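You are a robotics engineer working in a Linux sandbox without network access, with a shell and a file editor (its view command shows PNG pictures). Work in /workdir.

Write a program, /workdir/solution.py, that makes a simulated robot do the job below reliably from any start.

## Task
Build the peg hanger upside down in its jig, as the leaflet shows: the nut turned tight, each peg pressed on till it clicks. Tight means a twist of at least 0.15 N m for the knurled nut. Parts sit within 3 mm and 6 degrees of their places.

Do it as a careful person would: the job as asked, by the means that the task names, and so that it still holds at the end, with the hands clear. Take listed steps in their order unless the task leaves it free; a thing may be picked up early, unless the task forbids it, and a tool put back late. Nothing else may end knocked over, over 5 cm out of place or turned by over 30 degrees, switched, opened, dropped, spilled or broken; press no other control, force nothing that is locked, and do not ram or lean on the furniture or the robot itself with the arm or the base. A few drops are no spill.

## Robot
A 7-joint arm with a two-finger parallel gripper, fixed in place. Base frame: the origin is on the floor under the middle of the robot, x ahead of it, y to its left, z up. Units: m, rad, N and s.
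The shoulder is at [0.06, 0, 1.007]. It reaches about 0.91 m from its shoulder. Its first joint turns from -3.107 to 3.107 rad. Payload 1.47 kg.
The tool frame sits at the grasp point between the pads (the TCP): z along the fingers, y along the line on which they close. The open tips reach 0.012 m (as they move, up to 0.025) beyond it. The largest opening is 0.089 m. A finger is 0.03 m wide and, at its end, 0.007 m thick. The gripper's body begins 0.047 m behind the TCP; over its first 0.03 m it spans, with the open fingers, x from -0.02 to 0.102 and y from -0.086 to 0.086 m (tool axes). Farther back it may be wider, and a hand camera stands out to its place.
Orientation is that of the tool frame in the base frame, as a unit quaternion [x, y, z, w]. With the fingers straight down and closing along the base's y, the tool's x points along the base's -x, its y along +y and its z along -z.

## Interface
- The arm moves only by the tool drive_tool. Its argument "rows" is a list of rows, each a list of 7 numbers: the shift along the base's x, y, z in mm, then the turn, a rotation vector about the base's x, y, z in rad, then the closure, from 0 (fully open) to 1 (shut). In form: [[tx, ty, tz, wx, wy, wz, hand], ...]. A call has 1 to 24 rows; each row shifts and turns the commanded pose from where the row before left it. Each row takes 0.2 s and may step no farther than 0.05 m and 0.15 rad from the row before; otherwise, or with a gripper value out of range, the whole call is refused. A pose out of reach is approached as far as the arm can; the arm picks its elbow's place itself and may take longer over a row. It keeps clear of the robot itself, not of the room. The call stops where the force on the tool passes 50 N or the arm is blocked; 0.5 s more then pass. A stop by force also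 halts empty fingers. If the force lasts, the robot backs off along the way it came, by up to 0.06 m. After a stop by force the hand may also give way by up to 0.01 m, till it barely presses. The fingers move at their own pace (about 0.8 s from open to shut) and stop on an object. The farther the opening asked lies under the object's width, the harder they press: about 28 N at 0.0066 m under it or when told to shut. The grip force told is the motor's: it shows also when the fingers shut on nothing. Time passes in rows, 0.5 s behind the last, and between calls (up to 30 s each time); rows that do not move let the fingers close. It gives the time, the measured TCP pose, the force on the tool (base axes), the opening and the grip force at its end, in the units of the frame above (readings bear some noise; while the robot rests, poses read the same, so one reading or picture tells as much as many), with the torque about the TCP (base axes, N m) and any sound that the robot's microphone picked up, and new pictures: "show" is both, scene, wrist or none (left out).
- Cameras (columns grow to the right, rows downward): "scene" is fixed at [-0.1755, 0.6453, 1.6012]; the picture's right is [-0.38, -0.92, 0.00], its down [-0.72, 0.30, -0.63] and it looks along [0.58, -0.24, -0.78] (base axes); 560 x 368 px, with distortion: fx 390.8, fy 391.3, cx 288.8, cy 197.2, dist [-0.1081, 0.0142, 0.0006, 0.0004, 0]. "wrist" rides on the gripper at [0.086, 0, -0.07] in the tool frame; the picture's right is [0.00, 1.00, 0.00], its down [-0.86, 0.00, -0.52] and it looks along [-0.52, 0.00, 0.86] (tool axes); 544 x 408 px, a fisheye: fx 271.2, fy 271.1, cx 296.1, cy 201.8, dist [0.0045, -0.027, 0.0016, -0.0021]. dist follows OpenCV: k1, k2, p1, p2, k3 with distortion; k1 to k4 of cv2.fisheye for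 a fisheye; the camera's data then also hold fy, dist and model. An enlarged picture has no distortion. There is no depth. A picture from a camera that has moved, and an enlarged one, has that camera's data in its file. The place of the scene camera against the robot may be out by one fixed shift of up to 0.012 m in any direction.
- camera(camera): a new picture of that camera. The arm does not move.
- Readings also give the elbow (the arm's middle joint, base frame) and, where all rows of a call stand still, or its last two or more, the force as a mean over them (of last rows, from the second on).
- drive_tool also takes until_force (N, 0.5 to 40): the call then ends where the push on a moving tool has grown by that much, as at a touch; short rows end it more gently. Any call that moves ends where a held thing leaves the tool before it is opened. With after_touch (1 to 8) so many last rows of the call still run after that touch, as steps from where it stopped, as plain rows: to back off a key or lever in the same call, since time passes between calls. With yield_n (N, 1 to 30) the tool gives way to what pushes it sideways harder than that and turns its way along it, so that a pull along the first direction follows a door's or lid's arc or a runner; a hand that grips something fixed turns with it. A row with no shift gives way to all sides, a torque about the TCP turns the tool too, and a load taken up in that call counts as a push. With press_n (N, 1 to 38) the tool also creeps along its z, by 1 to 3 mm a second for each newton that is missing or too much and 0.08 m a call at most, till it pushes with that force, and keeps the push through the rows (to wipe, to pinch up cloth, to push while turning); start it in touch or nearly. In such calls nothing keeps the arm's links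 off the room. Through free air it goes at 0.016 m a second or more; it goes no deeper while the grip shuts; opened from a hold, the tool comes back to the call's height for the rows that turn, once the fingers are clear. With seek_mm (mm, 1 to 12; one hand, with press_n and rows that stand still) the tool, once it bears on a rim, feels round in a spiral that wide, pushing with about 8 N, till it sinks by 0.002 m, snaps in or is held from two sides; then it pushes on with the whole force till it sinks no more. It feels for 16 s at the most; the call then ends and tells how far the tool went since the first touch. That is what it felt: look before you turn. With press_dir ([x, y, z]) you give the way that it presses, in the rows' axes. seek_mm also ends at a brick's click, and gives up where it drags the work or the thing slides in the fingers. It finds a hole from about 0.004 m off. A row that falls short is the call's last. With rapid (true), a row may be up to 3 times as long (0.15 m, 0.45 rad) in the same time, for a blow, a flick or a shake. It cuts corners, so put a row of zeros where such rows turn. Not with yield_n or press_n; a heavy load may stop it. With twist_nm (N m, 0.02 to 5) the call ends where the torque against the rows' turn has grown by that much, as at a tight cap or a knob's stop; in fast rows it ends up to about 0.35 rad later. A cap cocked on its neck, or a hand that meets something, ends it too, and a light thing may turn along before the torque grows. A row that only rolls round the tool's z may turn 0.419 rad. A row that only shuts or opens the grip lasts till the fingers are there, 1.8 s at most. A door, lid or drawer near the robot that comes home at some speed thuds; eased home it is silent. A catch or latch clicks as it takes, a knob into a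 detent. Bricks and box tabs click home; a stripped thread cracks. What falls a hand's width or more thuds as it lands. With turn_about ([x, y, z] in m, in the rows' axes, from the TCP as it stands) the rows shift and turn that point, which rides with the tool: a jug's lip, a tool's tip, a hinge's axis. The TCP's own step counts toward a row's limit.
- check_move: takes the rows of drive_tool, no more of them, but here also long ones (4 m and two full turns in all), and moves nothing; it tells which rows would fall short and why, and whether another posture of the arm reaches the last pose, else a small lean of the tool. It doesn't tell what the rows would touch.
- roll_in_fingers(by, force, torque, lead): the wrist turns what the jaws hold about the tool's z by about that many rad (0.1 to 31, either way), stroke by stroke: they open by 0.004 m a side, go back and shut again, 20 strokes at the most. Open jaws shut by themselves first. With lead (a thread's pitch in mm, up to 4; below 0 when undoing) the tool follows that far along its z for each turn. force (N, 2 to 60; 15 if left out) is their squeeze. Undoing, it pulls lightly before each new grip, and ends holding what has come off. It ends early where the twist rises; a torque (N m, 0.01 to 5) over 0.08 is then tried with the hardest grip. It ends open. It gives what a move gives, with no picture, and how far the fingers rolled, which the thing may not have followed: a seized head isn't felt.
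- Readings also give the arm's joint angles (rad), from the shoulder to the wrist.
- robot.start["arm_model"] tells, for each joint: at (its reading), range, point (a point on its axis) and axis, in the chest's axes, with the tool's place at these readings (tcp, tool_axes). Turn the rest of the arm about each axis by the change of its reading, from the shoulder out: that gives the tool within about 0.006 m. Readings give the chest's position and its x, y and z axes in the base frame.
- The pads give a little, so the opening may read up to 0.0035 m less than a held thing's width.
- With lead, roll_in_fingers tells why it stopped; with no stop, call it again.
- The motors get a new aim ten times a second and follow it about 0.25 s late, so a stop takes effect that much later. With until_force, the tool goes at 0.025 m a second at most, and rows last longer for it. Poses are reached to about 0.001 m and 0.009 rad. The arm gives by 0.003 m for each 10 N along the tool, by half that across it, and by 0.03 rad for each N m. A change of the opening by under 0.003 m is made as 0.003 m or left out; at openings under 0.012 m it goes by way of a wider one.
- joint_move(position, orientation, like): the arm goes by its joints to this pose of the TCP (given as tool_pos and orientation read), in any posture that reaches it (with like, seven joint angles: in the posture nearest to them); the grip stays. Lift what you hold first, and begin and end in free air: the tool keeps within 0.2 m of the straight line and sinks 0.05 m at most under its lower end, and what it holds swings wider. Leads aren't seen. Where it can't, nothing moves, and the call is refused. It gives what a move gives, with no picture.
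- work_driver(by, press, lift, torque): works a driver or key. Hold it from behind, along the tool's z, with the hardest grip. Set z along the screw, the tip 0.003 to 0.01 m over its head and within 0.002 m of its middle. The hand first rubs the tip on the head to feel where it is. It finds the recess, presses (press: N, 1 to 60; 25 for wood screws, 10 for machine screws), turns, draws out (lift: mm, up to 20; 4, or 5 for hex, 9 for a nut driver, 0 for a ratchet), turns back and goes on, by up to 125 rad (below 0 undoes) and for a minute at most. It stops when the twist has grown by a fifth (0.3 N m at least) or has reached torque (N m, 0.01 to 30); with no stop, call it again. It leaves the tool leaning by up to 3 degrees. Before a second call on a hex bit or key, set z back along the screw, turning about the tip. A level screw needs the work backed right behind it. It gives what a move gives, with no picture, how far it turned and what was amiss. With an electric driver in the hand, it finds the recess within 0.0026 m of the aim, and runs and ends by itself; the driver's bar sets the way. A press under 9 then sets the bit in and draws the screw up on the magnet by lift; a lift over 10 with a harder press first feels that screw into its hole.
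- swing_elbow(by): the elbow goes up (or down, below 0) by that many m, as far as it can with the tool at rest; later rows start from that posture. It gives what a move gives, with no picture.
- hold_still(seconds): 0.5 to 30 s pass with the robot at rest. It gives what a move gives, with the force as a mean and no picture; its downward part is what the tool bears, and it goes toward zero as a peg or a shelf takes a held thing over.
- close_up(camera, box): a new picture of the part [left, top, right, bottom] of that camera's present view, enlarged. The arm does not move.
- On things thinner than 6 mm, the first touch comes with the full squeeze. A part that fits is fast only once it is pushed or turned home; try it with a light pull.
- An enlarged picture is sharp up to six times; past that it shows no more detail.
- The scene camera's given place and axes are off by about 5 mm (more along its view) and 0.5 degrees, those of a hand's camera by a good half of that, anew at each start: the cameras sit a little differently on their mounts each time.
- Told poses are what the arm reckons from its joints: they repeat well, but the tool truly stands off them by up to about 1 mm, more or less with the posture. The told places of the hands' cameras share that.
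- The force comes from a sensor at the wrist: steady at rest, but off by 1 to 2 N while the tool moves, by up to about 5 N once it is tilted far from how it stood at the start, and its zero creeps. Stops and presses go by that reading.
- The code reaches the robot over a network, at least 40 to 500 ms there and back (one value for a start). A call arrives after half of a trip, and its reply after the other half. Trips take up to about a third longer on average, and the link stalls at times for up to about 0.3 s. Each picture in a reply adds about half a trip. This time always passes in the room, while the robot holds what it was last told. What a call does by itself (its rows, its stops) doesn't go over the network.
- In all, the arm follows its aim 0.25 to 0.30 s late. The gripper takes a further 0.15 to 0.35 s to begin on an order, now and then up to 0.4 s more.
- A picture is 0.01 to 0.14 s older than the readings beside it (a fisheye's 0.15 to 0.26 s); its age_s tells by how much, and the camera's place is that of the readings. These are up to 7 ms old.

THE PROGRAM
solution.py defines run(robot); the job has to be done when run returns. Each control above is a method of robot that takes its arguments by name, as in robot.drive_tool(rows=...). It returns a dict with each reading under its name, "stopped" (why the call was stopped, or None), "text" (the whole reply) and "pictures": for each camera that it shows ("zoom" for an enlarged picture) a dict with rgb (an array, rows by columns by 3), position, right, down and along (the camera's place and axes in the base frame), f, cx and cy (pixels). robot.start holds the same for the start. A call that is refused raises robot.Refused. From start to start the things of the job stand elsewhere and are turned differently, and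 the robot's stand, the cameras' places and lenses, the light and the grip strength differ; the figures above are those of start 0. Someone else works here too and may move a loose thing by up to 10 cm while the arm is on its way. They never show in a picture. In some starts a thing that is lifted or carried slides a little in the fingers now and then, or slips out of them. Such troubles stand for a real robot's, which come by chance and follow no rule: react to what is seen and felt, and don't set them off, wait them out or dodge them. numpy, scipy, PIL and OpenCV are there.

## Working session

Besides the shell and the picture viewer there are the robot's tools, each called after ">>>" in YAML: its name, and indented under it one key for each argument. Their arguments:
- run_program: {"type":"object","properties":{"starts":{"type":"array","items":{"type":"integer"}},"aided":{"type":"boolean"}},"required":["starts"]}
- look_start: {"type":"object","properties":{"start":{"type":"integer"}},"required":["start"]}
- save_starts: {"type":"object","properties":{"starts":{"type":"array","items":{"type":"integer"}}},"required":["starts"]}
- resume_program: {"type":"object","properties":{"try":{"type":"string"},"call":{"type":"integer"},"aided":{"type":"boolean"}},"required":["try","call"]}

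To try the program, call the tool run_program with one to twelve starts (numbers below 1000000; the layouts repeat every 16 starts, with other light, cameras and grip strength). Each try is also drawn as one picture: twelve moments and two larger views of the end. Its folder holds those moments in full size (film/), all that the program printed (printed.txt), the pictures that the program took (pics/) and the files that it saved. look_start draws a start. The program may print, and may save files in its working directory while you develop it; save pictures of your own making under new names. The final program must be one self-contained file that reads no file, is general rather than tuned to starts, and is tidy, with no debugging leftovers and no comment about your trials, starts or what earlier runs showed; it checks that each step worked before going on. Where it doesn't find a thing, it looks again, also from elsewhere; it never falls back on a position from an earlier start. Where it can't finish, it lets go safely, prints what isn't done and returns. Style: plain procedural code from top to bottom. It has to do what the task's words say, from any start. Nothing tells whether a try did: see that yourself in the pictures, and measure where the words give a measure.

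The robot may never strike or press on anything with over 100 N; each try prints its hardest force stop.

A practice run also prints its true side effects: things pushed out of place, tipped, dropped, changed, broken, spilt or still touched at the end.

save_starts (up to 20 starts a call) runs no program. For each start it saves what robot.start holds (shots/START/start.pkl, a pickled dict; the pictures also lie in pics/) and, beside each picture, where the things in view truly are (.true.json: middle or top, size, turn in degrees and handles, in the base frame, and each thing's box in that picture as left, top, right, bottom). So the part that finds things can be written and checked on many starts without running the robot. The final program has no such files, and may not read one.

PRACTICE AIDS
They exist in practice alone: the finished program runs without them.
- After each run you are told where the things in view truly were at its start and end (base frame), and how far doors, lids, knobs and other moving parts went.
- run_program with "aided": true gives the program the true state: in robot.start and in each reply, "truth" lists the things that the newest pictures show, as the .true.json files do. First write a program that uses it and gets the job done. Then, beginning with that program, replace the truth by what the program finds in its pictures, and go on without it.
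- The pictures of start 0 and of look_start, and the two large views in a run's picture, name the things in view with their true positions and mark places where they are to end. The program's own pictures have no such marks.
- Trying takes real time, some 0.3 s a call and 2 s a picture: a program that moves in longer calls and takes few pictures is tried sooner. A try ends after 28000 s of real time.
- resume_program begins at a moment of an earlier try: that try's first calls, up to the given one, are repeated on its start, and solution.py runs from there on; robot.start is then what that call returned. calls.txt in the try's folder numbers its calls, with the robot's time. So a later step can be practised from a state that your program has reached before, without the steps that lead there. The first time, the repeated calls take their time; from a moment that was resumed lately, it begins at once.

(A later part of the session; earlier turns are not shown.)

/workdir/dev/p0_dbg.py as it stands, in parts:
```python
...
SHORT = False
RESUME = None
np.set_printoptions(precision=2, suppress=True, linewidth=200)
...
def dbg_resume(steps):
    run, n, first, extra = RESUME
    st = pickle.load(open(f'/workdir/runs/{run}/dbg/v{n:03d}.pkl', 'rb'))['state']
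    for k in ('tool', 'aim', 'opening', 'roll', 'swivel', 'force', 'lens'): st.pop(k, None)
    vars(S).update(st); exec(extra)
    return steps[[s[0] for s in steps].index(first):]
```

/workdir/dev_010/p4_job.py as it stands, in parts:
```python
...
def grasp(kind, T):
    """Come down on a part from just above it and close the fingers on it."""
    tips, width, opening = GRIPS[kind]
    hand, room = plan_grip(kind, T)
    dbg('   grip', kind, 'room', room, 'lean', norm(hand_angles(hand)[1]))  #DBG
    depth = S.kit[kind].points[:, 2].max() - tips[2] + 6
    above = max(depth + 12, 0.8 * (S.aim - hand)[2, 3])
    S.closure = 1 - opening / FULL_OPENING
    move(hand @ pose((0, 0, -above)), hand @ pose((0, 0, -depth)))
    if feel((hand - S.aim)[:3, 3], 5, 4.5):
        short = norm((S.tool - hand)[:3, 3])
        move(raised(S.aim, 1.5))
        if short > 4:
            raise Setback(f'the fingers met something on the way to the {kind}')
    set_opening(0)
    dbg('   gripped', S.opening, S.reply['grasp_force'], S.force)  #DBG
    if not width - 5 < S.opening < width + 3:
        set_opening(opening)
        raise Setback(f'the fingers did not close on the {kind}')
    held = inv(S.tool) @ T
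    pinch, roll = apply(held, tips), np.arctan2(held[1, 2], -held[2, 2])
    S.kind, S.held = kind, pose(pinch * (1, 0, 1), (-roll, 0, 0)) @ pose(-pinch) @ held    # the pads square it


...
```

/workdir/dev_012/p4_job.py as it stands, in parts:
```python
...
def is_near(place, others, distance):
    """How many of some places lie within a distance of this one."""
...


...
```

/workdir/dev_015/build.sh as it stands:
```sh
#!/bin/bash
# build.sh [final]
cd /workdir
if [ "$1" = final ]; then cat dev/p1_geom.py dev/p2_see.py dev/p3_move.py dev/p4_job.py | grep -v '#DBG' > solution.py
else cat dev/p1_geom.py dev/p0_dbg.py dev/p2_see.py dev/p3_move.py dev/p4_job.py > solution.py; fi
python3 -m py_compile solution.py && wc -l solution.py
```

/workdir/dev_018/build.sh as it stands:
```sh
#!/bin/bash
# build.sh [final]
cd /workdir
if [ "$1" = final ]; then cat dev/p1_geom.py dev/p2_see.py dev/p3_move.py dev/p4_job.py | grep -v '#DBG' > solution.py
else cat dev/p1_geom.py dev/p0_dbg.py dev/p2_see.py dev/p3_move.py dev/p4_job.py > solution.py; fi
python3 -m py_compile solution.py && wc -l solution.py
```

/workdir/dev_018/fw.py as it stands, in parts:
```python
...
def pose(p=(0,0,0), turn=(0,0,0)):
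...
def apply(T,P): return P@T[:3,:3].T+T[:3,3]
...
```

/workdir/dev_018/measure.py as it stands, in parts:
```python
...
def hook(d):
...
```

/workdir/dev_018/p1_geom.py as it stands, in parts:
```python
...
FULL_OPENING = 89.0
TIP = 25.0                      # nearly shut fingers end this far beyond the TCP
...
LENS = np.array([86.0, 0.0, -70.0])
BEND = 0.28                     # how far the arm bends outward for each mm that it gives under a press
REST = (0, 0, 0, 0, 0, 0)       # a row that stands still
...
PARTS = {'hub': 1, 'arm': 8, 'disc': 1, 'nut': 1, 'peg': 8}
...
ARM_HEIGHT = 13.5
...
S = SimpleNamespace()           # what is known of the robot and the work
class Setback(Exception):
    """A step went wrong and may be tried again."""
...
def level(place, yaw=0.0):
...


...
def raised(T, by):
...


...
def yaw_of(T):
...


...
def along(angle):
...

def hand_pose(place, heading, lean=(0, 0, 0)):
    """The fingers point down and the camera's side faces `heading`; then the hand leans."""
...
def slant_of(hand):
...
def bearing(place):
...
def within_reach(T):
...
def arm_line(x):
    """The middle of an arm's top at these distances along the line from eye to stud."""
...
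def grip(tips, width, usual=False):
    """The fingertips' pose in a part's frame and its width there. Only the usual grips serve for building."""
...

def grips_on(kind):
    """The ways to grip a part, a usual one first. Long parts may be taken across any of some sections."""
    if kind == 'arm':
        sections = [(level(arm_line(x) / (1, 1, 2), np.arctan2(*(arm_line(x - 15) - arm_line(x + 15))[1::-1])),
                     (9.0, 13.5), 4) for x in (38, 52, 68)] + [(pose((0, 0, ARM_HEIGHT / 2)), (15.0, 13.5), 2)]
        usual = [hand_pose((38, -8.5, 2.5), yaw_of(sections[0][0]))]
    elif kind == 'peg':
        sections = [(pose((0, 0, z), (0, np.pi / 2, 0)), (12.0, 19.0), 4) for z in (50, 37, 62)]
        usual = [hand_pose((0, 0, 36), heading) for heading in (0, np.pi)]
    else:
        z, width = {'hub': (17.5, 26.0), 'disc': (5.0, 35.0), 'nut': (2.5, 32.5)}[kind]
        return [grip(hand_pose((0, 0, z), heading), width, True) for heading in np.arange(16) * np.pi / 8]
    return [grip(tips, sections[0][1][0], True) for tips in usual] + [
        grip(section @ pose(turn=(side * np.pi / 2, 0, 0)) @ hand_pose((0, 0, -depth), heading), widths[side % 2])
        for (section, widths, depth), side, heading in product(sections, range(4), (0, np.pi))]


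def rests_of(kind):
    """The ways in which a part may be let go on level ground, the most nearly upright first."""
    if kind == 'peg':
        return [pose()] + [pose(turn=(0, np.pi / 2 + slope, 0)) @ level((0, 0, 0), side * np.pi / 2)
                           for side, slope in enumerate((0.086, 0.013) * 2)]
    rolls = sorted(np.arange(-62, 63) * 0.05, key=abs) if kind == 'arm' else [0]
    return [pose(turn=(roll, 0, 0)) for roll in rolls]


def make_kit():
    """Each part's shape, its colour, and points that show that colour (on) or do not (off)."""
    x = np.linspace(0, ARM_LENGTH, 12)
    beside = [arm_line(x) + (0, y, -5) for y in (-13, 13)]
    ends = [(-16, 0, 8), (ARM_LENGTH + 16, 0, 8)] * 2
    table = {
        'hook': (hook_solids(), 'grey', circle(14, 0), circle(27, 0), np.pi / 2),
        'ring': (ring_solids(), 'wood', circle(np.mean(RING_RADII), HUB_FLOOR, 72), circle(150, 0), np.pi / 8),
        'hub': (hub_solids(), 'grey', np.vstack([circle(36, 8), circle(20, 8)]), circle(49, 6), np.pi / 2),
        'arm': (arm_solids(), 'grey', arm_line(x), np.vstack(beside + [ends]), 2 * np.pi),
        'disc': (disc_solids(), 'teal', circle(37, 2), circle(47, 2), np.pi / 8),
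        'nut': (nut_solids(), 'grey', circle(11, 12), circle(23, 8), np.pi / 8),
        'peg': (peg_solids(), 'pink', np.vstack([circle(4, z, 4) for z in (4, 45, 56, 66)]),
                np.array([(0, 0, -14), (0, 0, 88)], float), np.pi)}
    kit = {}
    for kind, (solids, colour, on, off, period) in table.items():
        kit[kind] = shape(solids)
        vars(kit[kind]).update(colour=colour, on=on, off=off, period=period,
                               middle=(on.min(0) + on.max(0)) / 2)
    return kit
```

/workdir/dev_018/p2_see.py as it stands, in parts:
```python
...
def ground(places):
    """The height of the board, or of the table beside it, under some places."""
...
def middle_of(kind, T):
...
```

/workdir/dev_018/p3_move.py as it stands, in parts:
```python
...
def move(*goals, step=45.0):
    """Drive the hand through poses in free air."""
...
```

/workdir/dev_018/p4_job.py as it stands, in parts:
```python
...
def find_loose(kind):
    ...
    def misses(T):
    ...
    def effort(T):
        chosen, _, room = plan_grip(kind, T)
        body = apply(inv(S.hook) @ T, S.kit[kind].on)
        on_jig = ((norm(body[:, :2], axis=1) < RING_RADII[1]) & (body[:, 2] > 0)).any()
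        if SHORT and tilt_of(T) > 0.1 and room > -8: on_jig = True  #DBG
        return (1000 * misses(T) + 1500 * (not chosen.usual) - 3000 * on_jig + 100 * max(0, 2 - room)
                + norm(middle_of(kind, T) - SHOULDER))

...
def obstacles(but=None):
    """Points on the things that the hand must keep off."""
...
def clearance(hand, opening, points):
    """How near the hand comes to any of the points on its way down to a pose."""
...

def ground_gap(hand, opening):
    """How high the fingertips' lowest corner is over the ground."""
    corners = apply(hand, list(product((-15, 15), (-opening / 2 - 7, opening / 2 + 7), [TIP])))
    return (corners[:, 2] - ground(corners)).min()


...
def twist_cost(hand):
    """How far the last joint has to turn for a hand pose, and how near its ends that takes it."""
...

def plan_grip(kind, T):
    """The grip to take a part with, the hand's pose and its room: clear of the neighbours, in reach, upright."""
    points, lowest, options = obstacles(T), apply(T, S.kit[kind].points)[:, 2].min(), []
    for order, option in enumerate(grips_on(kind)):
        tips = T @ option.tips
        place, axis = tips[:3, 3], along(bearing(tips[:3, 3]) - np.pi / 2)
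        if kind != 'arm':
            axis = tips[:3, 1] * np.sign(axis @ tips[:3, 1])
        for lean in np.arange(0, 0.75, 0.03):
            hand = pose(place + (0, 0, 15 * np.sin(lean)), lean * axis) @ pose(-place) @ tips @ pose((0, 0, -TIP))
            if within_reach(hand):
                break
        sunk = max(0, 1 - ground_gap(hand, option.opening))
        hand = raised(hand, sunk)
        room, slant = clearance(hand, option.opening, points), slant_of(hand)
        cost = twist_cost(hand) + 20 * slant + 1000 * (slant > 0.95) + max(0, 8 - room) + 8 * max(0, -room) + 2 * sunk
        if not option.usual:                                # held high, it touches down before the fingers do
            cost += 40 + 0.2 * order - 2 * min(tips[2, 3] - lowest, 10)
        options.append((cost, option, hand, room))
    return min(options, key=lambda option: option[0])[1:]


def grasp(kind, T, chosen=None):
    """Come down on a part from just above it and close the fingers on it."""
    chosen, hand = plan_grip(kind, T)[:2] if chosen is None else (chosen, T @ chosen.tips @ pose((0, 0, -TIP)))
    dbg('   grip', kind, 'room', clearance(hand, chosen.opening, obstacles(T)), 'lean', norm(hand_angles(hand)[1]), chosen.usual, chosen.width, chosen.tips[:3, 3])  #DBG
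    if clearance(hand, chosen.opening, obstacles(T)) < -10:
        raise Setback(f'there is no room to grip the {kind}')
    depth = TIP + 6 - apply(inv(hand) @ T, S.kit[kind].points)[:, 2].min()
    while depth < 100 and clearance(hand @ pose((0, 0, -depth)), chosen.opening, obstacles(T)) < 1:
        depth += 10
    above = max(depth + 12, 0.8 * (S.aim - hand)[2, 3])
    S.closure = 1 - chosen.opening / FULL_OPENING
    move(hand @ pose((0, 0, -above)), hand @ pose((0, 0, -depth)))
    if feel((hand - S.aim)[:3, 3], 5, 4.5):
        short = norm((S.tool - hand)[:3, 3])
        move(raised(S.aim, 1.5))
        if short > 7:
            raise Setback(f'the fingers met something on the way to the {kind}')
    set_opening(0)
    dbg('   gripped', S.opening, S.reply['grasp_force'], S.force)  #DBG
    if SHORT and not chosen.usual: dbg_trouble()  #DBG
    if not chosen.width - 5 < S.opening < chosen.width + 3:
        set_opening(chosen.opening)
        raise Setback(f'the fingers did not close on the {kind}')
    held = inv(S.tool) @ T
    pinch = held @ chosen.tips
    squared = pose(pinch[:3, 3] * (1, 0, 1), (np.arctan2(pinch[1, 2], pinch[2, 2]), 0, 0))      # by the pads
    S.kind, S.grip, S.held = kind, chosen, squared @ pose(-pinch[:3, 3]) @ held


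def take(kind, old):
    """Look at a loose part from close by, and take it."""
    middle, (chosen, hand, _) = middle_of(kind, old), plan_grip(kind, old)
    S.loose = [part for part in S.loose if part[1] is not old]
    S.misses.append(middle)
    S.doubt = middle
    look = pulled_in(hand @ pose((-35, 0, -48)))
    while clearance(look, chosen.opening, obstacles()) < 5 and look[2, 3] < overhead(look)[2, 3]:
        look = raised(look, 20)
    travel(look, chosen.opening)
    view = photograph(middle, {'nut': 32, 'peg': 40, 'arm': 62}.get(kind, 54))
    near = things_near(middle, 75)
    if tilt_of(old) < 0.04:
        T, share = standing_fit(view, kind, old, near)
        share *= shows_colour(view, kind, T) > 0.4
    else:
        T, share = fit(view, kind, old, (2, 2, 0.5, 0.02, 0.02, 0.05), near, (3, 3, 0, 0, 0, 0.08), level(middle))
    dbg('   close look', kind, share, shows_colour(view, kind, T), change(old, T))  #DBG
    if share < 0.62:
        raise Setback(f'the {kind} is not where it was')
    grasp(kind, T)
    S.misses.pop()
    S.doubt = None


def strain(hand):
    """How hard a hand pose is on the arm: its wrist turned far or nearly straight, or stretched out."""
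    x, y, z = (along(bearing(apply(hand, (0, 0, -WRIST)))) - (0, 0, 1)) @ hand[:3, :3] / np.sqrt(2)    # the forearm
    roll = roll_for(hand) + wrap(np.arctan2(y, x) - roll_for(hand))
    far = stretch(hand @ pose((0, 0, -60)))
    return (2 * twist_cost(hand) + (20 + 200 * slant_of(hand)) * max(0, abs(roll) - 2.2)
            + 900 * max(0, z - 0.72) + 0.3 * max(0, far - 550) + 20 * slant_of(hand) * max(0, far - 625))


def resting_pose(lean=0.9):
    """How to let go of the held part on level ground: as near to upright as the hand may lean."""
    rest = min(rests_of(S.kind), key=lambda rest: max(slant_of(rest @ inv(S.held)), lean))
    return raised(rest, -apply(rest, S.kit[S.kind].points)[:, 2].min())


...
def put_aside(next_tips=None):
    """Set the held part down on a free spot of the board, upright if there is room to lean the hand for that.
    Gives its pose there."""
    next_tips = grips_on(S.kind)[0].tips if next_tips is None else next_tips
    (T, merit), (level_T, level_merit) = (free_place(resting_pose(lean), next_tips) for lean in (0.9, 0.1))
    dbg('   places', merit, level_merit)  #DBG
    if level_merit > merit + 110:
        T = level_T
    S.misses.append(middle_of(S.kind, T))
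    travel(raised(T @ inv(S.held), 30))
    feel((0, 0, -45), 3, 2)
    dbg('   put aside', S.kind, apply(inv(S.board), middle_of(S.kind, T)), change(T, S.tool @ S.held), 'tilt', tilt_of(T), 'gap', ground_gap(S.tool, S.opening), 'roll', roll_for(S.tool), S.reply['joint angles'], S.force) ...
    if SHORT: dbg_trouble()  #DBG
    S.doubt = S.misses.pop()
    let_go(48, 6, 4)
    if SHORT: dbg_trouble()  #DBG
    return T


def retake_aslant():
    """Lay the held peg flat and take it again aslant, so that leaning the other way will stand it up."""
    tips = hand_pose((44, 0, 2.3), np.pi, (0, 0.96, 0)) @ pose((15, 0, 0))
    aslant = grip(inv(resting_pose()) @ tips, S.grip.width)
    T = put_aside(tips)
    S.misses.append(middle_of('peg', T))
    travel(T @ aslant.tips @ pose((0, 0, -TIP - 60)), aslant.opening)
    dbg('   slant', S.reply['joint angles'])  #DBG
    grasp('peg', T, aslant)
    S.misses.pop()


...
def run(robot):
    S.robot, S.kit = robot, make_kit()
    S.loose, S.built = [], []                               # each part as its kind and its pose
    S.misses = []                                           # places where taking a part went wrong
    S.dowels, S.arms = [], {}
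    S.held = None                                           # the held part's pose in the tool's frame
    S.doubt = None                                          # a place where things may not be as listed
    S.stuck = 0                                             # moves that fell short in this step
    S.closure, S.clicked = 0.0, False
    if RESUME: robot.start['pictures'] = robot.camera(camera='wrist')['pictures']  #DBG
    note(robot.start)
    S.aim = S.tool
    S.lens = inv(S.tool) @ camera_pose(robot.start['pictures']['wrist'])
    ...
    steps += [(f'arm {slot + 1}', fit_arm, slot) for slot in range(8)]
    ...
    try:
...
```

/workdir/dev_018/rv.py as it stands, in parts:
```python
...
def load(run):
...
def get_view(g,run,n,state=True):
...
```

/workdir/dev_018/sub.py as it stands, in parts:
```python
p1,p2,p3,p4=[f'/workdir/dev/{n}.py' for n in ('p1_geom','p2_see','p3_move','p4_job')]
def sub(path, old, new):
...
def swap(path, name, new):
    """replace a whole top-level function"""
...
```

```bash
cd /workdir; cat > /tmp/e1.py <<'EOF'
import sys; sys.path.insert(0,'/workdir/dev')
from sub import *
swap(p1,'grips_on','''def grips_on(kind):
    """The ways to grip a part, a usual one first. Long parts may be taken across any of some sections, also aslant."""
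    if kind == 'arm':
        sections = [(level(arm_line(x) / (1, 1, 2), np.arctan2(*(arm_line(x - 15) - arm_line(x + 15))[1::-1])),
                     (9.0, 13.5), 4) for x in (38, 52, 68)] + [(pose((0, 0, ARM_HEIGHT / 2)), (15.0, 13.5), 2)]
        usual = [hand_pose((38, -8.5, 2.5), yaw_of(sections[0][0]))]
    elif kind == 'peg':
        sections = [(pose((0, 0, z), (0, np.pi / 2, 0)), (12.0, 19.0), 4) for z in (50, 37, 62)]
        usual = [hand_pose((0, 0, 36), heading) for heading in (0, np.pi)]
    else:                                                   # on a hub, no finger may come down between pin and boss
        z, width, count = {'hub': (17.5, 26.0, 8), 'disc': (5.0, 35.0, 16), 'nut': (2.5, 32.5, 16)}[kind]
        return [grip(hand_pose((0, 0, z), 2 * np.pi * k / count), width, True) for k in range(count)]
    others = product(sections, range(4), (0, np.pi), np.arange(-4, 5) * 0.3)
    return [grip(tips, sections[0][1][0], True) for tips in usual] + [
        grip(section @ pose(turn=(side * np.pi / 2, 0, 0)) @ hand_pose((0, 0, 0), heading, (0, pitch, 0))
             @ pose((0, 0, depth)), widths[side % 2]) for (section, widths, depth), side, heading, pitch in others]
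''')
swap(p1,'rests_of','''def rests_of(kind):
    """The ways in which a part may be let go on level ground, the most nearly upright first."""
    if kind == 'peg':
        return [pose()] + [pose(turn=(0, np.pi / 2 + slope, 0)) @ level((0, 0, 0), side * np.pi / 2)
                           for side, slope in enumerate((0.086, 0.013) * 2)]
    if kind == 'arm':
        return [pose(turn=(roll, 0, 0)) for roll in sorted(np.arange(-62, 63) * 0.05, key=abs)]
    return [pose()] + [pose(turn=0.45 * along(a)) for a in np.arange(16) * np.pi / 8]
''')
swap(p4,'ground_gap','''def ground_gap(hand, *spans):
    """How high over the ground the lowest corner of a box in the tool's frame lies."""
    corners = apply(hand, list(product(*spans)))
    return (corners[:, 2] - ground(corners)).min()
''')
swap(p4,'plan_grip','''def plan_grip(kind, T):
    """The grip to take a part with, the hand's pose and its room: clear of the neighbours, in reach, upright."""
    points, lowest = obstacles(T), apply(T, S.kit[kind].points)[:, 2].min()
    options = [(np.inf, S.kit[kind].grips[0], T, -np.inf)]
    for order, option in enumerate(S.kit[kind].grips):
        tips = T @ option.tips
        if slant_of(tips) > STEEPEST:
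            continue
        place, axis = tips[:3, 3], along(bearing(tips[:3, 3]) - np.pi / 2)
        if kind != 'arm':
            axis = tips[:3, 1] * np.sign(axis @ tips[:3, 1])
        for lean in np.arange(0, 0.75, 0.03):
            hand = pose(place + (0, 0, 15 * np.sin(lean)), lean * axis) @ pose(-place) @ tips @ pose((0, 0, -TIP))
            if within_reach(hand):
                break
        edge, slant = option.opening / 2 + 7, slant_of(hand)
        sunk = max(0, 1 - ground_gap(hand, (-15, 15), (-edge, edge), [TIP]))
        hand = raised(hand, sunk)
        room = min(clearance(hand, option.opening, points), ground_gap(hand, (-20, 102), (-54, 54), [-47]))
        cost = twist_cost(hand) + 20 * slant + max(0, 8 - room) + 12 * max(0, -room) + 2 * sunk
        cost += 50 * is_near(apply(hand, LENS), S.bad_grips, 20) + 200 * (not within_reach(hand))
        if not option.usual:                                # held high, it touches down before the fingers do
            cost += 40 + 0.02 * order - 2 * min(tips[2, 3] - lowest, 10)
        if slant < STEEPEST:
            options.append((cost, option, hand, room))
    return min(options, key=lambda option: option[0])[1:]
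''')
sub(p1,"BEND = 0.28 ","STEEPEST = 0.95                 # the most that the hand may lean for a grip\nBEND = 0.28 ")
sub(p1,'''                               middle=(on.min(0) + on.max(0)) / 2)
''','''                               middle=(on.min(0) + on.max(0)) / 2, grips=grips_on(kind) if kind in PARTS else [])
''')
sub(p1,'''"""Each part's shape, its colour, and points that show that colour (on) or do not (off)."""''','''"""Each part's shape, grips and colour, and points that show that colour (on) or do not (off)."""''')
sub(p4,"grips_on(S.kind)[0].tips","S.kit[S.kind].grips[0].tips")
sub(p4,"'gap', ground_gap(S.tool, S.opening), ","")
sub(p4,'''    S.closure = 1 - chosen.opening / FULL_OPENING
    move(hand @ pose((0, 0, -above))''','''    S.bad_grips.append(apply(hand, LENS))
    S.closure = 1 - chosen.opening / FULL_OPENING
    move(hand @ pose((0, 0, -above))''')
sub(p4,'''    held = inv(S.tool) @ T
''','''    S.bad_grips.pop()
    held = inv(S.tool) @ T
''')
sub(p4,'''    S.dowels, S.arms = [], {}
''','''    S.bad_grips = []                                        # where the wrist camera was in grips that failed
    S.dowels, S.arms = [], {}
''')
sub(p4,"middle, (chosen, hand, _) = middle_of(kind, old), plan_grip(kind, old)","middle, (chosen, hand, room) = middle_of(kind, old), plan_grip(kind, old)")
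sub(p4,'''    S.doubt = middle
    look''','''    S.doubt = middle
    if room < -10:
        raise Setback(f'the {kind} lies so that it cannot be gripped')
    look''')
sub(p4,'''    S.misses.pop()
    S.doubt = None
''','''    S.misses.pop()
    S.doubt = None
    if not S.grip.usual:
        move(S.aim @ pose((0, 0, -40)), step=10)
''')
sub('/workdir/dev/p0_dbg.py','run, n, first, extra = RESUME','run, n, first, extra, count = RESUME')
sub('/workdir/dev/p0_dbg.py',"index(first):]","index(first):][:count]")
EOF
python3 /tmp/e1.py; cat dev/sub.py; grep -n "def grasp" -A32 dev/p4_job.py; cat dev/t_plan2.py
```

```text
p1,p2,p3,p4=[f'/workdir/dev/{n}.py' for n in ('p1_geom','p2_see','p3_move','p4_job')]
def sub(path, old, new):
    s=open(path).read()
    assert s.count(old)==1, (path, old, s.count(old))
    open(path,'w').write(s.replace(old,new))
def swap(path, name, new):
    """replace a whole top-level function"""
    import re
    s=open(path).read()
    m=re.search(r'^def '+name+r'\(.*?(?=^\S|\Z)(?<=\n)', s.replace('\ndef '+name+'(', '\ndef '+name+'(',1), re.S|re.M)
    i=s.index('def '+name+'(') if s.startswith('def '+name+'(') else s.index('\ndef '+name+'(')+1
    j=re.search(r'\n\n\n(?=\S)|\Z', s[i:]).start()+i
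    tail=s[j:] if s[j:] else '\n'
    open(path,'w').write(s[:i]+new.strip('\n')+tail)
208:def grasp(kind, T, chosen=None):
209-    """Come down on a part from just above it and close the fingers on it."""
210-    chosen, hand = plan_grip(kind, T)[:2] if chosen is None else (chosen, T @ chosen.tips @ pose((0, 0, -TIP)))
211-    dbg('   grip', kind, 'room', clearance(hand, chosen.opening, obstacles(T)), 'lean', norm(hand_angles(hand)[1]), chosen.usual, chosen.width, chosen.tips[:3, 3])  #DBG
212-    if clearance(hand, chosen.opening, obstacles(T)) < -10:
213-        raise Setback(f'there is no room to grip the {kind}')
214-    depth = TIP + 6 - apply(inv(hand) @ T, S.kit[kind].points)[:, 2].min()
215-    while depth < 100 and clearance(hand @ pose((0, 0, -depth)), chosen.opening, obstacles(T)) < 1:
216-        depth += 10
217-    above = max(depth + 12, 0.8 * (S.aim - hand)[2, 3])
218-    S.bad_grips.append(apply(hand, LENS))
219-    S.closure = 1 - chosen.opening / FULL_OPENING
220-    move(hand @ pose((0, 0, -above)), hand @ pose((0, 0, -depth)))
221-    if feel((hand - S.aim)[:3, 3], 5, 4.5):
222-        short = norm((S.tool - hand)[:3, 3])
223-        move(raised(S.aim, 1.5))
224-        if short > 7:
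225-            raise Setback(f'the fingers met something on the way to the {kind}')
226-    set_opening(0)
227-    dbg('   gripped', S.opening, S.reply['grasp_force'], S.force)  #DBG
228-    if SHORT and not chosen.usual: dbg_trouble()  #DBG
229-    if not chosen.width - 5 < S.opening < chosen.width + 3:
230-        set_opening(chosen.opening)
231-        raise Setback(f'the fingers did not close on the {kind}')
232-    S.bad_grips.pop()
233-    held = inv(S.tool) @ T
234-    pinch = held @ chosen.tips
235-    squared = pose(pinch[:3, 3] * (1, 0, 1), (np.arctan2(pinch[1, 2], pinch[2, 2]), 0, 0))      # by the pads
236-    S.kind, S.grip, S.held = kind, chosen, squared @ pose(-pinch[:3, 3]) @ held
237-
238-
239-def take(kind, old):
240-    """Look at a loose part from close by, and take it."""
import sys; sys.path.insert(0,'/workdir/dev')
from rv import *
g=load(0); S=g['S']
globals().update({k:v for k,v in g.items() if k not in globals()})
for run in sys.argv[1:]:
    get_view(g,run,9); S.misses=[]
    if not any(k=='ring' for k,_ in S.built): S.built.append(('ring',S.hook))
    loose=list(S.loose)
    print(run,'usual',all(plan_grip(k,T)[0].usual for k,T in S.loose), 'hook',S.hook[:2,3].round())
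    for crowd in (0,1):
      S.loose=[p for p in loose if crowd or p[0] not in('arm','hub')]
      for kind,rest in [('arm',pose(turn=(np.pi/2,0,0))),('arm',pose(turn=(-np.pi/2,0,0))),('arm',pose(turn=(np.pi-.38,0,0)))][:3-2*crowd]:
        rest=raised(rest,-apply(rest,S.kit[kind].points)[:,2].min())
        T=S.board@level((-180,-100,0),1.3)@rest
        c,h,r=plan_grip(kind,T)
        S.kind,S.grip,S.held=kind,c,inv(h)@T
        t=time.time(); nt=grips_on(kind)[0].tips
        (F,m),(F0,m0)=[free_place(resting_pose(l),nt) for l in (.9,.1)]
        H=F@inv(S.held)
        print(' ',crowd,'rest z',rest[2,3].round(1),'grip',c.width,c.tips[:3,3],'room',round(r,1),'slant',norm(hand_angles(h)[1]).round(2),'-> tilt',tilt_of(F).round(2),'gap',ground_gap(H,c.width).round(1),apply(inv(S.board),middle_of(kind,F))[:2],'roll',roll_for(H).round(2),'out',(H[:3,2]@along(bearing(H[:3,3]))).round(2),'str',stretch(H).round(),'merit',round(m),round(m0),round(time.time()-t,1),flush=True)
```

```bash
cd /workdir; cat > /tmp/e2.py <<'EOF'
import sys; sys.path.insert(0,'/workdir/dev')
from sub import *
sub(p1,"STEEPEST = 0.95 ","STEEPEST = 1.0  ")
sub(p4,'''def plan_grip(kind, T):
''','''def plan_grip(kind, T, grips=None):
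''')
sub(p4,"enumerate(S.kit[kind].grips):","enumerate(grips or S.kit[kind].grips):")
sub(p4,"cost += 40 + 0.02 * order - 2 * min(tips[2, 3] - lowest, 10)","cost += 40 + 0.02 * order + strain(hand) / 2 - 2 * min(tips[2, 3] - lowest, 10)")
sub(p4,"def grasp(kind, T, chosen=None):","def grasp(kind, T, grips=None):")
sub(p4,"    chosen, hand = plan_grip(kind, T)[:2] if chosen is None else (chosen, T @ chosen.tips @ pose((0, 0, -TIP)))\n","    chosen, hand, room = plan_grip(kind, T, grips)\n")
sub(p4,"'room', clearance(hand, chosen.opening, obstacles(T)), 'lean'","'room', room, 'lean'")
sub(p4,"    if clearance(hand, chosen.opening, obstacles(T)) < -10:\n","    if room < -10:\n")
sub(p4,"grasp('peg', T, aslant)","grasp('peg', T, [aslant])")
# move strain before plan_grip
s=open(p4).read()
i=s.index('def strain('); j=s.index('def resting_pose(')
f=s[i:j]; s=s[:i]+s[j:]
k=s.index('def plan_grip('); s=s[:k]+f+s[k:]
open(p4,'w').write(s)
EOF
python3 /tmp/e2.py; dev/build.sh
cat > dev/t_plan3.py <<'EOF'
import sys; sys.path.insert(0,'/workdir/dev')
from rv import *
g=load(0); S=g['S']
globals().update({k:v for k,v in g.items() if k not in globals()})
run=sys.argv[1]; n=int(sys.argv[2])
get_view(g,run,n); S.misses=[]; S.bad_grips=[]
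print(len(S.built), S.hook[:3,3], [(k,T[:3,3]) for k,T in S.loose])
for k,T in S.loose:
    t=time.time(); c,h,r=plan_grip(k,T); print(k,c.usual,c.width,c.tips[:3,3],'room',r,'slant',slant_of(h),'strain',strain(h),time.time()-t)
S.loose=[]
rng=np.random.default_rng(0)
for name,rest in (('standing',pose()),('lying',rests_of('peg')[1]),('lying2',rests_of('peg')[2])):
    rest=raised(rest,-apply(rest,S.kit['peg'].points)[:,2].min())
    for r in (0,70,125,145,160,175,190,210):
        out=[]
        for i in range(14):
            p=apply(S.board,r*along(rng.uniform(0,6.3))); p[2]=ground(p)
            T=level(p,rng.uniform(0,6.3))@pose(-middle_of('peg',rest)*(1,1,0))@rest
            c,h,room=plan_grip('peg',T)
            out.append(f"{'u' if c.usual else ''}{room:.0f}/{slant_of(h):.1f}/{strain(h):.0f}")
        print(name,r,' '.join(out),flush=True)
EOF
python3 dev/t_plan3.py 018_start70 67
```

```text
1567 solution.py
20 [459.74  25.48 818.86] []
standing 0 -13/0.4/3 -13/0.4/7 -12/0.7/5 -14/0.4/7 -13/0.7/6 -13/0.4/7 -13/0.7/4 -11/0.7/6 -11/0.7/10 -12/0.7/6 -13/0.7/1 -12/0.7/5 -13/0.7/1 -14/0.4/7
standing 70 u-9/0.0/5 u-7/0.0/1 u-13/0.0/7 -7/0.4/3 -8/0.4/47 u-9/0.0/13 u-9/0.0/3 u-11/0.0/2 -6/0.4/63 u-11/0.0/10 u-12/0.0/9 -5/0.4/7 u-10/0.0/3 -5/0.4/53
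standing 125 -6/0.7/7 -12/0.4/17 -6/0.7/10 -5/0.4/1 -7/0.4/5 -6/0.4/15 -7/0.4/7 -7/0.4/50 -5/0.7/5 -6/0.4/4 -3/0.7/6 -5/0.4/3 -10/0.4/7 -6/0.7/7
standing 145 -2/0.7/6 1/0.4/12 -5/0.4/3 -1/0.7/3 -4/0.7/4 1/0.7/3 -4/0.7/3 -0/1.0/6 3/0.7/6 -3/0.4/28 -6/0.4/3 2/0.7/13 -1/1.0/3 -4/0.7/6
standing 160 u-4/0.0/29 u2/0.0/2 0/0.4/1 12/0.7/4 0/0.4/10 1/0.4/1 -10/0.7/7 4/0.4/3 4/0.4/2 10/0.4/7 u0/0.0/4 -16/0.4/45 u2/0.0/5 2/0.4/5
standing 175 9/0.4/3 16/0.4/5 12/0.4/9 19/0.4/1 6/0.4/8 8/0.4/2 u0/0.0/5 -14/0.4/22 9/0.4/2 u-1/0.0/11 9/0.4/11 22/0.4/5 3/0.4/2 -17/0.4/52
standing 190 16/0.4/2 7/0.4/8 0/0.4/122 u-1/0.0/1 u5/0.0/15 u9/0.0/2 u3/0.0/2 12/0.4/4 u5/0.0/10 u-2/0.0/1 u2/0.0/2 -6/0.4/13 11/0.4/2 u4/0.0/7
standing 210 u23/0.0/1 u21/0.0/5 -7/0.4/125 u17/0.0/4 u19/0.0/2 u20/0.0/6 u27/0.0/5 -4/0.7/5 u4/0.0/3 u10/0.0/2 u6/0.0/21 u14/0.0/1 u20/0.0/4 u20/0.0/5
lying 0 -18/0.1/25 -19/0.1/5 -18/0.1/3 -19/0.2/2 -19/0.1/2 -19/0.2/3 -19/0.1/2 -20/0.1/2 -20/0.1/2 -20/0.2/2 -19/0.2/4 -20/0.1/2 -17/0.1/10 -19/0.1/4
lying 70 -19/0.2/2 -19/0.2/2 -17/0.8/7 -14/0.2/3 -16/0.1/5 -16/0.2/7 -15/0.2/38 -17/0.2/112 -18/0.2/160 -17/0.1/1 -16/0.1/7 -17/0.1/45 -11/0.1/37 -21/0.1/2
lying 125 -10/0.5/6 -16/0.2/2 -0/0.7/3 -15/0.2/3 -13/0.4/3 -12/0.4/8 -10/1.0/3 -19/0.5/9 -19/0.4/2 -12/0.1/2 10/0.7/6 2/0.7/3 -11/0.5/8 -14/0.1/3
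lying 145 -6/0.5/2 -19/0.2/2 18/0.7/2 -8/0.7/3 -6/0.7/7 -21/0.1/1 -0/1.0/2 5/0.8/6 1/0.4/8 -14/0.4/4 -4/1.0/34 6/0.5/3 -15/0.1/2 -15/0.1/2
lying 160 27/0.7/4 -18/0.1/40 11/0.1/3 1/0.7/5 -8/0.8/260 -30/0.2/5 -12/0.1/2 15/0.5/4 -3/0.5/5 -4/0.2/2 12/0.5/10 1/0.4/6 14/0.7/5 8/0.1/6
lying 175 2/0.1/3 2/0.1/4 8/0.5/5 8/0.4/4 -12/0.1/3 3/0.5/5 9/0.2/2 9/0.7/2 12/0.5/3 0/0.2/4 1/0.7/2 -12/0.2/2 19/0.4/4 1/0.1/2
lying 190 21/0.5/9 24/0.5/4 39/0.8/4 7/0.1/19 -21/0.1/36 2/0.1/3 -7/0.1/39 -17/0.5/2 -19/0.2/36 2/0.1/3 6/0.1/24 9/0.1/2 8/0.5/7 14/0.1/8
lying 210 25/0.1/5 16/0.2/5 6/0.2/2 8/0.1/10 15/0.1/17 7/0.2/3 2/0.1/43 54/0.7/2 15/0.1/4 -18/0.4/4 16/0.1/5 4/0.1/3 7/0.1/7 16/0.2/2
lying2 0 -18/0.3/5 -20/0.0/2 -16/0.3/42 -20/0.0/3 -17/0.6/7 -16/0.3/45 -20/0.0/3 -20/0.0/5 -20/0.0/4 -16/0.3/49 -19/0.0/2 -20/0.0/3 -20/0.0/5 -12/0.6/37
lying2 70 -17/0.0/2 -17/0.0/3 -19/0.3/139 -17/0.6/8 -17/0.3/5 -18/0.9/13 -21/0.0/3 -18/0.0/3 -19/0.0/17 -18/0.6/9 -18/0.0/2 -17/0.0/2 -17/0.6/4 -19/0.3/3
lying2 125 -15/0.0/2 -20/0.3/3 -15/0.0/2 -6/0.9/118 7/0.6/5 -22/0.0/2 -6/0.9/59 7/0.6/4 -21/0.3/3 -15/0.3/3 -6/0.9/64 4/0.3/7 22/0.9/2 5/0.6/2
lying2 145 -13/0.0/8 -15/0.6/4 -20/0.6/14 -13/0.3/2 -17/0.0/9 -15/0.3/3 -11/0.0/11 -15/0.3/7 4/0.9/13 -13/0.6/9 -2/0.6/42 6/0.6/6 -15/0.6/2 10/0.9/149
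lying2 160 2/0.3/17 -19/0.6/5 -23/0.3/4 5/0.3/4 22/0.9/3 -18/0.3/2 -14/0.3/33 -9/0.6/30 -17/0.6/2 -7/0.3/3 -8/0.9/6 -13/0.6/50 -5/0.9/66 -1/0.6/3
lying2 175 11/0.3/1 4/0.9/147 8/0.3/211 11/0.0/29 5/0.0/7 8/0.6/2 7/0.0/3 6/0.9/25 1/0.0/24 1/0.0/4 11/0.3/4 5/0.6/2 -13/0.3/2 16/0.0/8
lying2 190 2/0.3/5 5/0.0/3 19/0.0/9 7/0.3/4 5/0.3/22 8/0.0/8 4/0.0/2 -25/0.0/22 8/0.3/4 -20/0.0/4 19/0.9/1 -19/0.3/3 3/0.0/3 9/0.0/31
lying2 210 11/0.0/5 3/0.0/4 -3/0.6/1 12/0.0/2 10/0.0/4 7/0.0/2 9/0.0/3 -15/0.0/14 2/0.0/7 23/0.0/32 -6/0.0/2 7/0.0/6 -14/0.0/16 3/0.0/3
```

```bash
cd /workdir; grep -n '81[0-9]\.[0-9] s' runs/018_start70/calls.txt; python3 - <<'EOF'
import sys; sys.path.insert(0,'/workdir/dev')
from sub import *
p0='/workdir/dev/p0_dbg.py'
sub(p0,'RESUME = None','''RESUME = {53: ('018_start65', 9, 'hub', 'S.misses=[]', 2), 72: ('018_start65', 12, 'hub', '', 2), 813: ('018_start70', 66, 'peg 1', '', 1)}''')
sub(p0,'run, n, first, extra, count = RESUME',"run, n, first, extra, count = RESUME[min(RESUME, key=lambda t: abs(t - S.reply['time_s']))]")
sub(p0,"vars(S).update(st); exec(extra)","vars(S).update(st); exec(extra)\n    if S.held is not None: S.closure = 1.0")
EOF
dev/build.sh; python3 - <<'EOF'
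import pickle
for r,n in (('018_start65',9),('018_start65',12),('018_start70',66)):
    st=pickle.load(open(f'/workdir/runs/{r}/dbg/v{n:03d}.pkl','rb'))['state']; print(r,n,st['doubt'],st['misses'],st['held'] is None,st['closure'],[k for k,_ in st['loose']], len(st['built']))
EOF
```

```text
333:333 811.6 s drive_tool
334:334 813.5 s drive_tool
335:335 814.0 s close_up
336:336 816.6 s drive_tool
337:337 817.0 s close_up
338:338 819.8 s drive_tool
1568 solution.py
018_start65 9 [712.7625494  222.01416384 769.51266307] [array([712.7625494 , 222.01416384, 769.51266307])] True 0.5280898876404494 ['arm', 'arm', 'arm', 'arm', 'arm', 'arm', 'arm', 'arm', 'disc', 'nut', 'peg', 'peg', 'peg', 'peg', 'peg', 'peg', 'peg', 'peg'] 2
018_start65 12 None [array([712.7625494 , 222.01416384, 769.51266307])] False 1.0 ['disc', 'nut', 'peg', 'peg', 'peg', 'arm', 'arm', 'arm', 'arm', 'arm', 'arm', 'arm', 'arm', 'peg', 'peg', 'peg', 'peg', 'peg'] 2
018_start70 66 None [] True 0.7078651685393258 ['peg'] 20
```

>>> resume_program:
  try: "018_start65"
  call: 23

```text
start 65: the program crashed; ended at 54 s after 1 calls; force stops 0; side effects: none; picture: runs/019_start65/film.png
truly, at the start (base frame, m): slotted hub middle [0.713, 0.223, 0.777], turned -45.0 degrees; curved hanger arm middle [0.392, 0.583, 0.772], turned -58.0 degrees; curved hanger arm middle [0.367, 0.559, 0.772], turned -58.0 degrees; curved hanger arm middle [0.342, 0.534, 0.772], turned -58.0 degrees; curved hanger arm middle [0.317, 0.509, 0.772], turned -58.0 degrees; curved hanger arm middle [0.293, 0.484, 0.772], turned -58.0 degrees; curved hanger arm middle [0.268, 0.46, 0.772], turned -58.0 degrees; curved hanger arm middle [0.243, 0.435, 0.772], turned -58.0 degrees; curved hanger arm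 middle [0.218, 0.41, 0.772], turned -58.0 degrees; clamp disc middle [0.783, 0.153, 0.769], turned -45.0 degrees; clothes peg middle [0.585, 0.139, 0.796], turned -45.0 degrees; clothes peg middle [0.62, 0.104, 0.796], turned -45.0 degrees; clothes peg middle [0.655, 0.069, 0.796], turned -45.0 degrees; clothes peg middle [0.691, 0.033, 0.796], turned -45.0 degrees; clothes peg middle [0.535, 0.09, 0.796], turned -45.0 degrees; clothes peg middle [0.571, 0.054, 0.796], turned -45.0 degrees
truly, at the end (base frame, m): slotted hub middle [0.645, 0.247, 0.777], turned -47.0 degrees; curved hanger arm middle [0.392, 0.583, 0.772], turned -58.0 degrees; curved hanger arm middle [0.243, 0.435, 0.772], turned -58.0 degrees; clamp disc middle [0.783, 0.153, 0.769], turned -45.0 degrees; clothes peg middle [0.585, 0.139, 0.796], turned -45.0 degrees; clothes peg middle [0.62, 0.104, 0.796], turned -45.0 degrees; clothes peg middle [0.655, 0.069, 0.796], turned -45.0 degrees; clothes peg middle [0.691, 0.033, 0.796], turned -45.0 degrees; clothes peg middle [0.535, 0.09, 0.796], turned -45.0 degrees; clothes peg middle [0.571, 0.054, 0.796], turned -45.0 degrees; clothes peg middle [0.606, 0.019, 0.796], turned -45.0 degrees; clothes peg middle [0.641, -0.016, 0.796], turned -45.0 degrees; knurled nut middle [0.689, 0.128, 0.769], turned -45.0 degrees; hanger hook middle [0.485, 0.307, 0.814], turned -45.0 degrees; peg hanger jig board middle [0.484, 0.308, 0.782], turned -45.0 degrees; peg hanger leaflet middle [0.7, 0.494, 0.873], turned -43.0 degrees
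Traceback (most recent call last):
  File "solution.py", line 1552, in run
    note(robot.start)
    ~~~~^^^^^^^^^^^^^
  File "solution.py", line 804, in note
    dbg_reply(reply)  #DBG
    ~~~~~~~~~^^^^^^^
  File "solution.py", line 335, in dbg_reply
    extra = r['text'].split('chest axes')[1].split('\n', 1)[1:]
            ~~~~~~~~~~~~~~~~~~~~~~~~~~~~~^^^
IndexError: list index out of range
```

>>> resume_program:
  try: "018_start65"
  call: 21

```text
start 65: the program ran to its end; ended at 155 s after 52 calls; force stops 0; side effects: none; picture: runs/020_start65/film.png
truly, at the start (base frame, m): slotted hub middle [0.713, 0.223, 0.777], turned -45.0 degrees; curved hanger arm middle [0.392, 0.583, 0.772], turned -58.0 degrees; curved hanger arm middle [0.367, 0.559, 0.772], turned -58.0 degrees; curved hanger arm middle [0.342, 0.534, 0.772], turned -58.0 degrees; curved hanger arm middle [0.317, 0.509, 0.772], turned -58.0 degrees; curved hanger arm middle [0.293, 0.484, 0.772], turned -58.0 degrees; curved hanger arm middle [0.268, 0.46, 0.772], turned -58.0 degrees; curved hanger arm middle [0.243, 0.435, 0.772], turned -58.0 degrees; curved hanger arm middle [0.218, 0.41, 0.772], turned -58.0 degrees; clamp disc middle [0.783, 0.153, 0.769], turned -45.0 degrees; clothes peg middle [0.585, 0.139, 0.796], turned -45.0 degrees; clothes peg middle [0.62, 0.104, 0.796], turned -45.0 degrees; clothes peg middle [0.655, 0.069, 0.796], turned -45.0 degrees; clothes peg middle [0.691, 0.033, 0.796], turned -45.0 degrees; clothes peg middle [0.535, 0.09, 0.796], turned -45.0 degrees; clothes peg middle [0.571, 0.054, 0.796], turned -45.0 degrees
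truly, at the end (base frame, m): slotted hub middle [0.485, 0.308, 0.836], turned -135.0 degrees; curved hanger arm middle [0.392, 0.583, 0.772], turned -58.0 degrees; curved hanger arm middle [0.367, 0.559, 0.772], turned -58.0 degrees; curved hanger arm middle [0.342, 0.534, 0.772], turned -58.0 degrees; curved hanger arm middle [0.317, 0.509, 0.772], turned -58.0 degrees; curved hanger arm middle [0.293, 0.484, 0.772], turned -58.0 degrees; curved hanger arm middle [0.268, 0.46, 0.772], turned -58.0 degrees; curved hanger arm middle [0.243, 0.435, 0.772], turned -58.0 degrees; curved hanger arm middle [0.442, 0.247, 0.835], turned -135.0 degrees; clamp disc middle [0.783, 0.153, 0.769], turned -45.0 degrees; clothes peg middle [0.585, 0.139, 0.796], turned -45.0 degrees; clothes peg middle [0.62, 0.104, 0.796], turned -45.0 degrees; clothes peg middle [0.655, 0.069, 0.796], turned -45.0 degrees; clothes peg middle [0.691, 0.033, 0.796], turned -45.0 degrees; clothes peg middle [0.535, 0.09, 0.796], turned -45.0 degrees; clothes peg middle [0.571, 0.054, 0.796], turned -45.0 degrees
hub: the hub cannot be made out in the fingers
hub: the hub cannot be made out in the fingers
hub: the hub cannot be made out in the fingers
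The hanger is built.
```

>>> resume_program:
  try: "018_start65"
  call: 32

```text
start 65: the program ran to its end; ended at 151 s after 38 calls; force stops 0; side effects: none; picture: runs/021_start65/film.png
truly, at the start (base frame, m): slotted hub middle [0.713, 0.223, 0.777], turned -45.0 degrees; curved hanger arm middle [0.392, 0.583, 0.772], turned -58.0 degrees; curved hanger arm middle [0.367, 0.559, 0.772], turned -58.0 degrees; curved hanger arm middle [0.342, 0.534, 0.772], turned -58.0 degrees; curved hanger arm middle [0.317, 0.509, 0.772], turned -58.0 degrees; curved hanger arm middle [0.293, 0.484, 0.772], turned -58.0 degrees; curved hanger arm middle [0.268, 0.46, 0.772], turned -58.0 degrees; curved hanger arm middle [0.243, 0.435, 0.772], turned -58.0 degrees; curved hanger arm middle [0.218, 0.41, 0.772], turned -58.0 degrees; clamp disc middle [0.783, 0.153, 0.769], turned -45.0 degrees; clothes peg middle [0.585, 0.139, 0.796], turned -45.0 degrees; clothes peg middle [0.62, 0.104, 0.796], turned -45.0 degrees; clothes peg middle [0.655, 0.069, 0.796], turned -45.0 degrees; clothes peg middle [0.691, 0.033, 0.796], turned -45.0 degrees; clothes peg middle [0.535, 0.09, 0.796], turned -45.0 degrees; clothes peg middle [0.571, 0.054, 0.796], turned -45.0 degrees
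truly, at the end (base frame, m): slotted hub middle [0.485, 0.308, 0.836], turned -43.0 degrees; curved hanger arm middle [0.392, 0.583, 0.772], turned -58.0 degrees; curved hanger arm middle [0.367, 0.559, 0.772], turned -58.0 degrees; curved hanger arm middle [0.342, 0.534, 0.772], turned -58.0 degrees; curved hanger arm middle [0.317, 0.509, 0.772], turned -58.0 degrees; curved hanger arm middle [0.293, 0.484, 0.772], turned -58.0 degrees; curved hanger arm middle [0.268, 0.46, 0.772], turned -58.0 degrees; curved hanger arm middle [0.243, 0.435, 0.772], turned -58.0 degrees; curved hanger arm middle [0.443, 0.246, 0.835], turned -135.0 degrees; clamp disc middle [0.783, 0.153, 0.769], turned -45.0 degrees; clothes peg middle [0.585, 0.139, 0.796], turned -45.0 degrees; clothes peg middle [0.62, 0.104, 0.796], turned -45.0 degrees; clothes peg middle [0.655, 0.069, 0.796], turned -45.0 degrees; clothes peg middle [0.691, 0.033, 0.796], turned -45.0 degrees; clothes peg middle [0.535, 0.09, 0.796], turned -45.0 degrees; clothes peg middle [0.571, 0.054, 0.796], turned -45.0 degrees
hub: the hub has slid too far in the fingers
The hanger is built.
```

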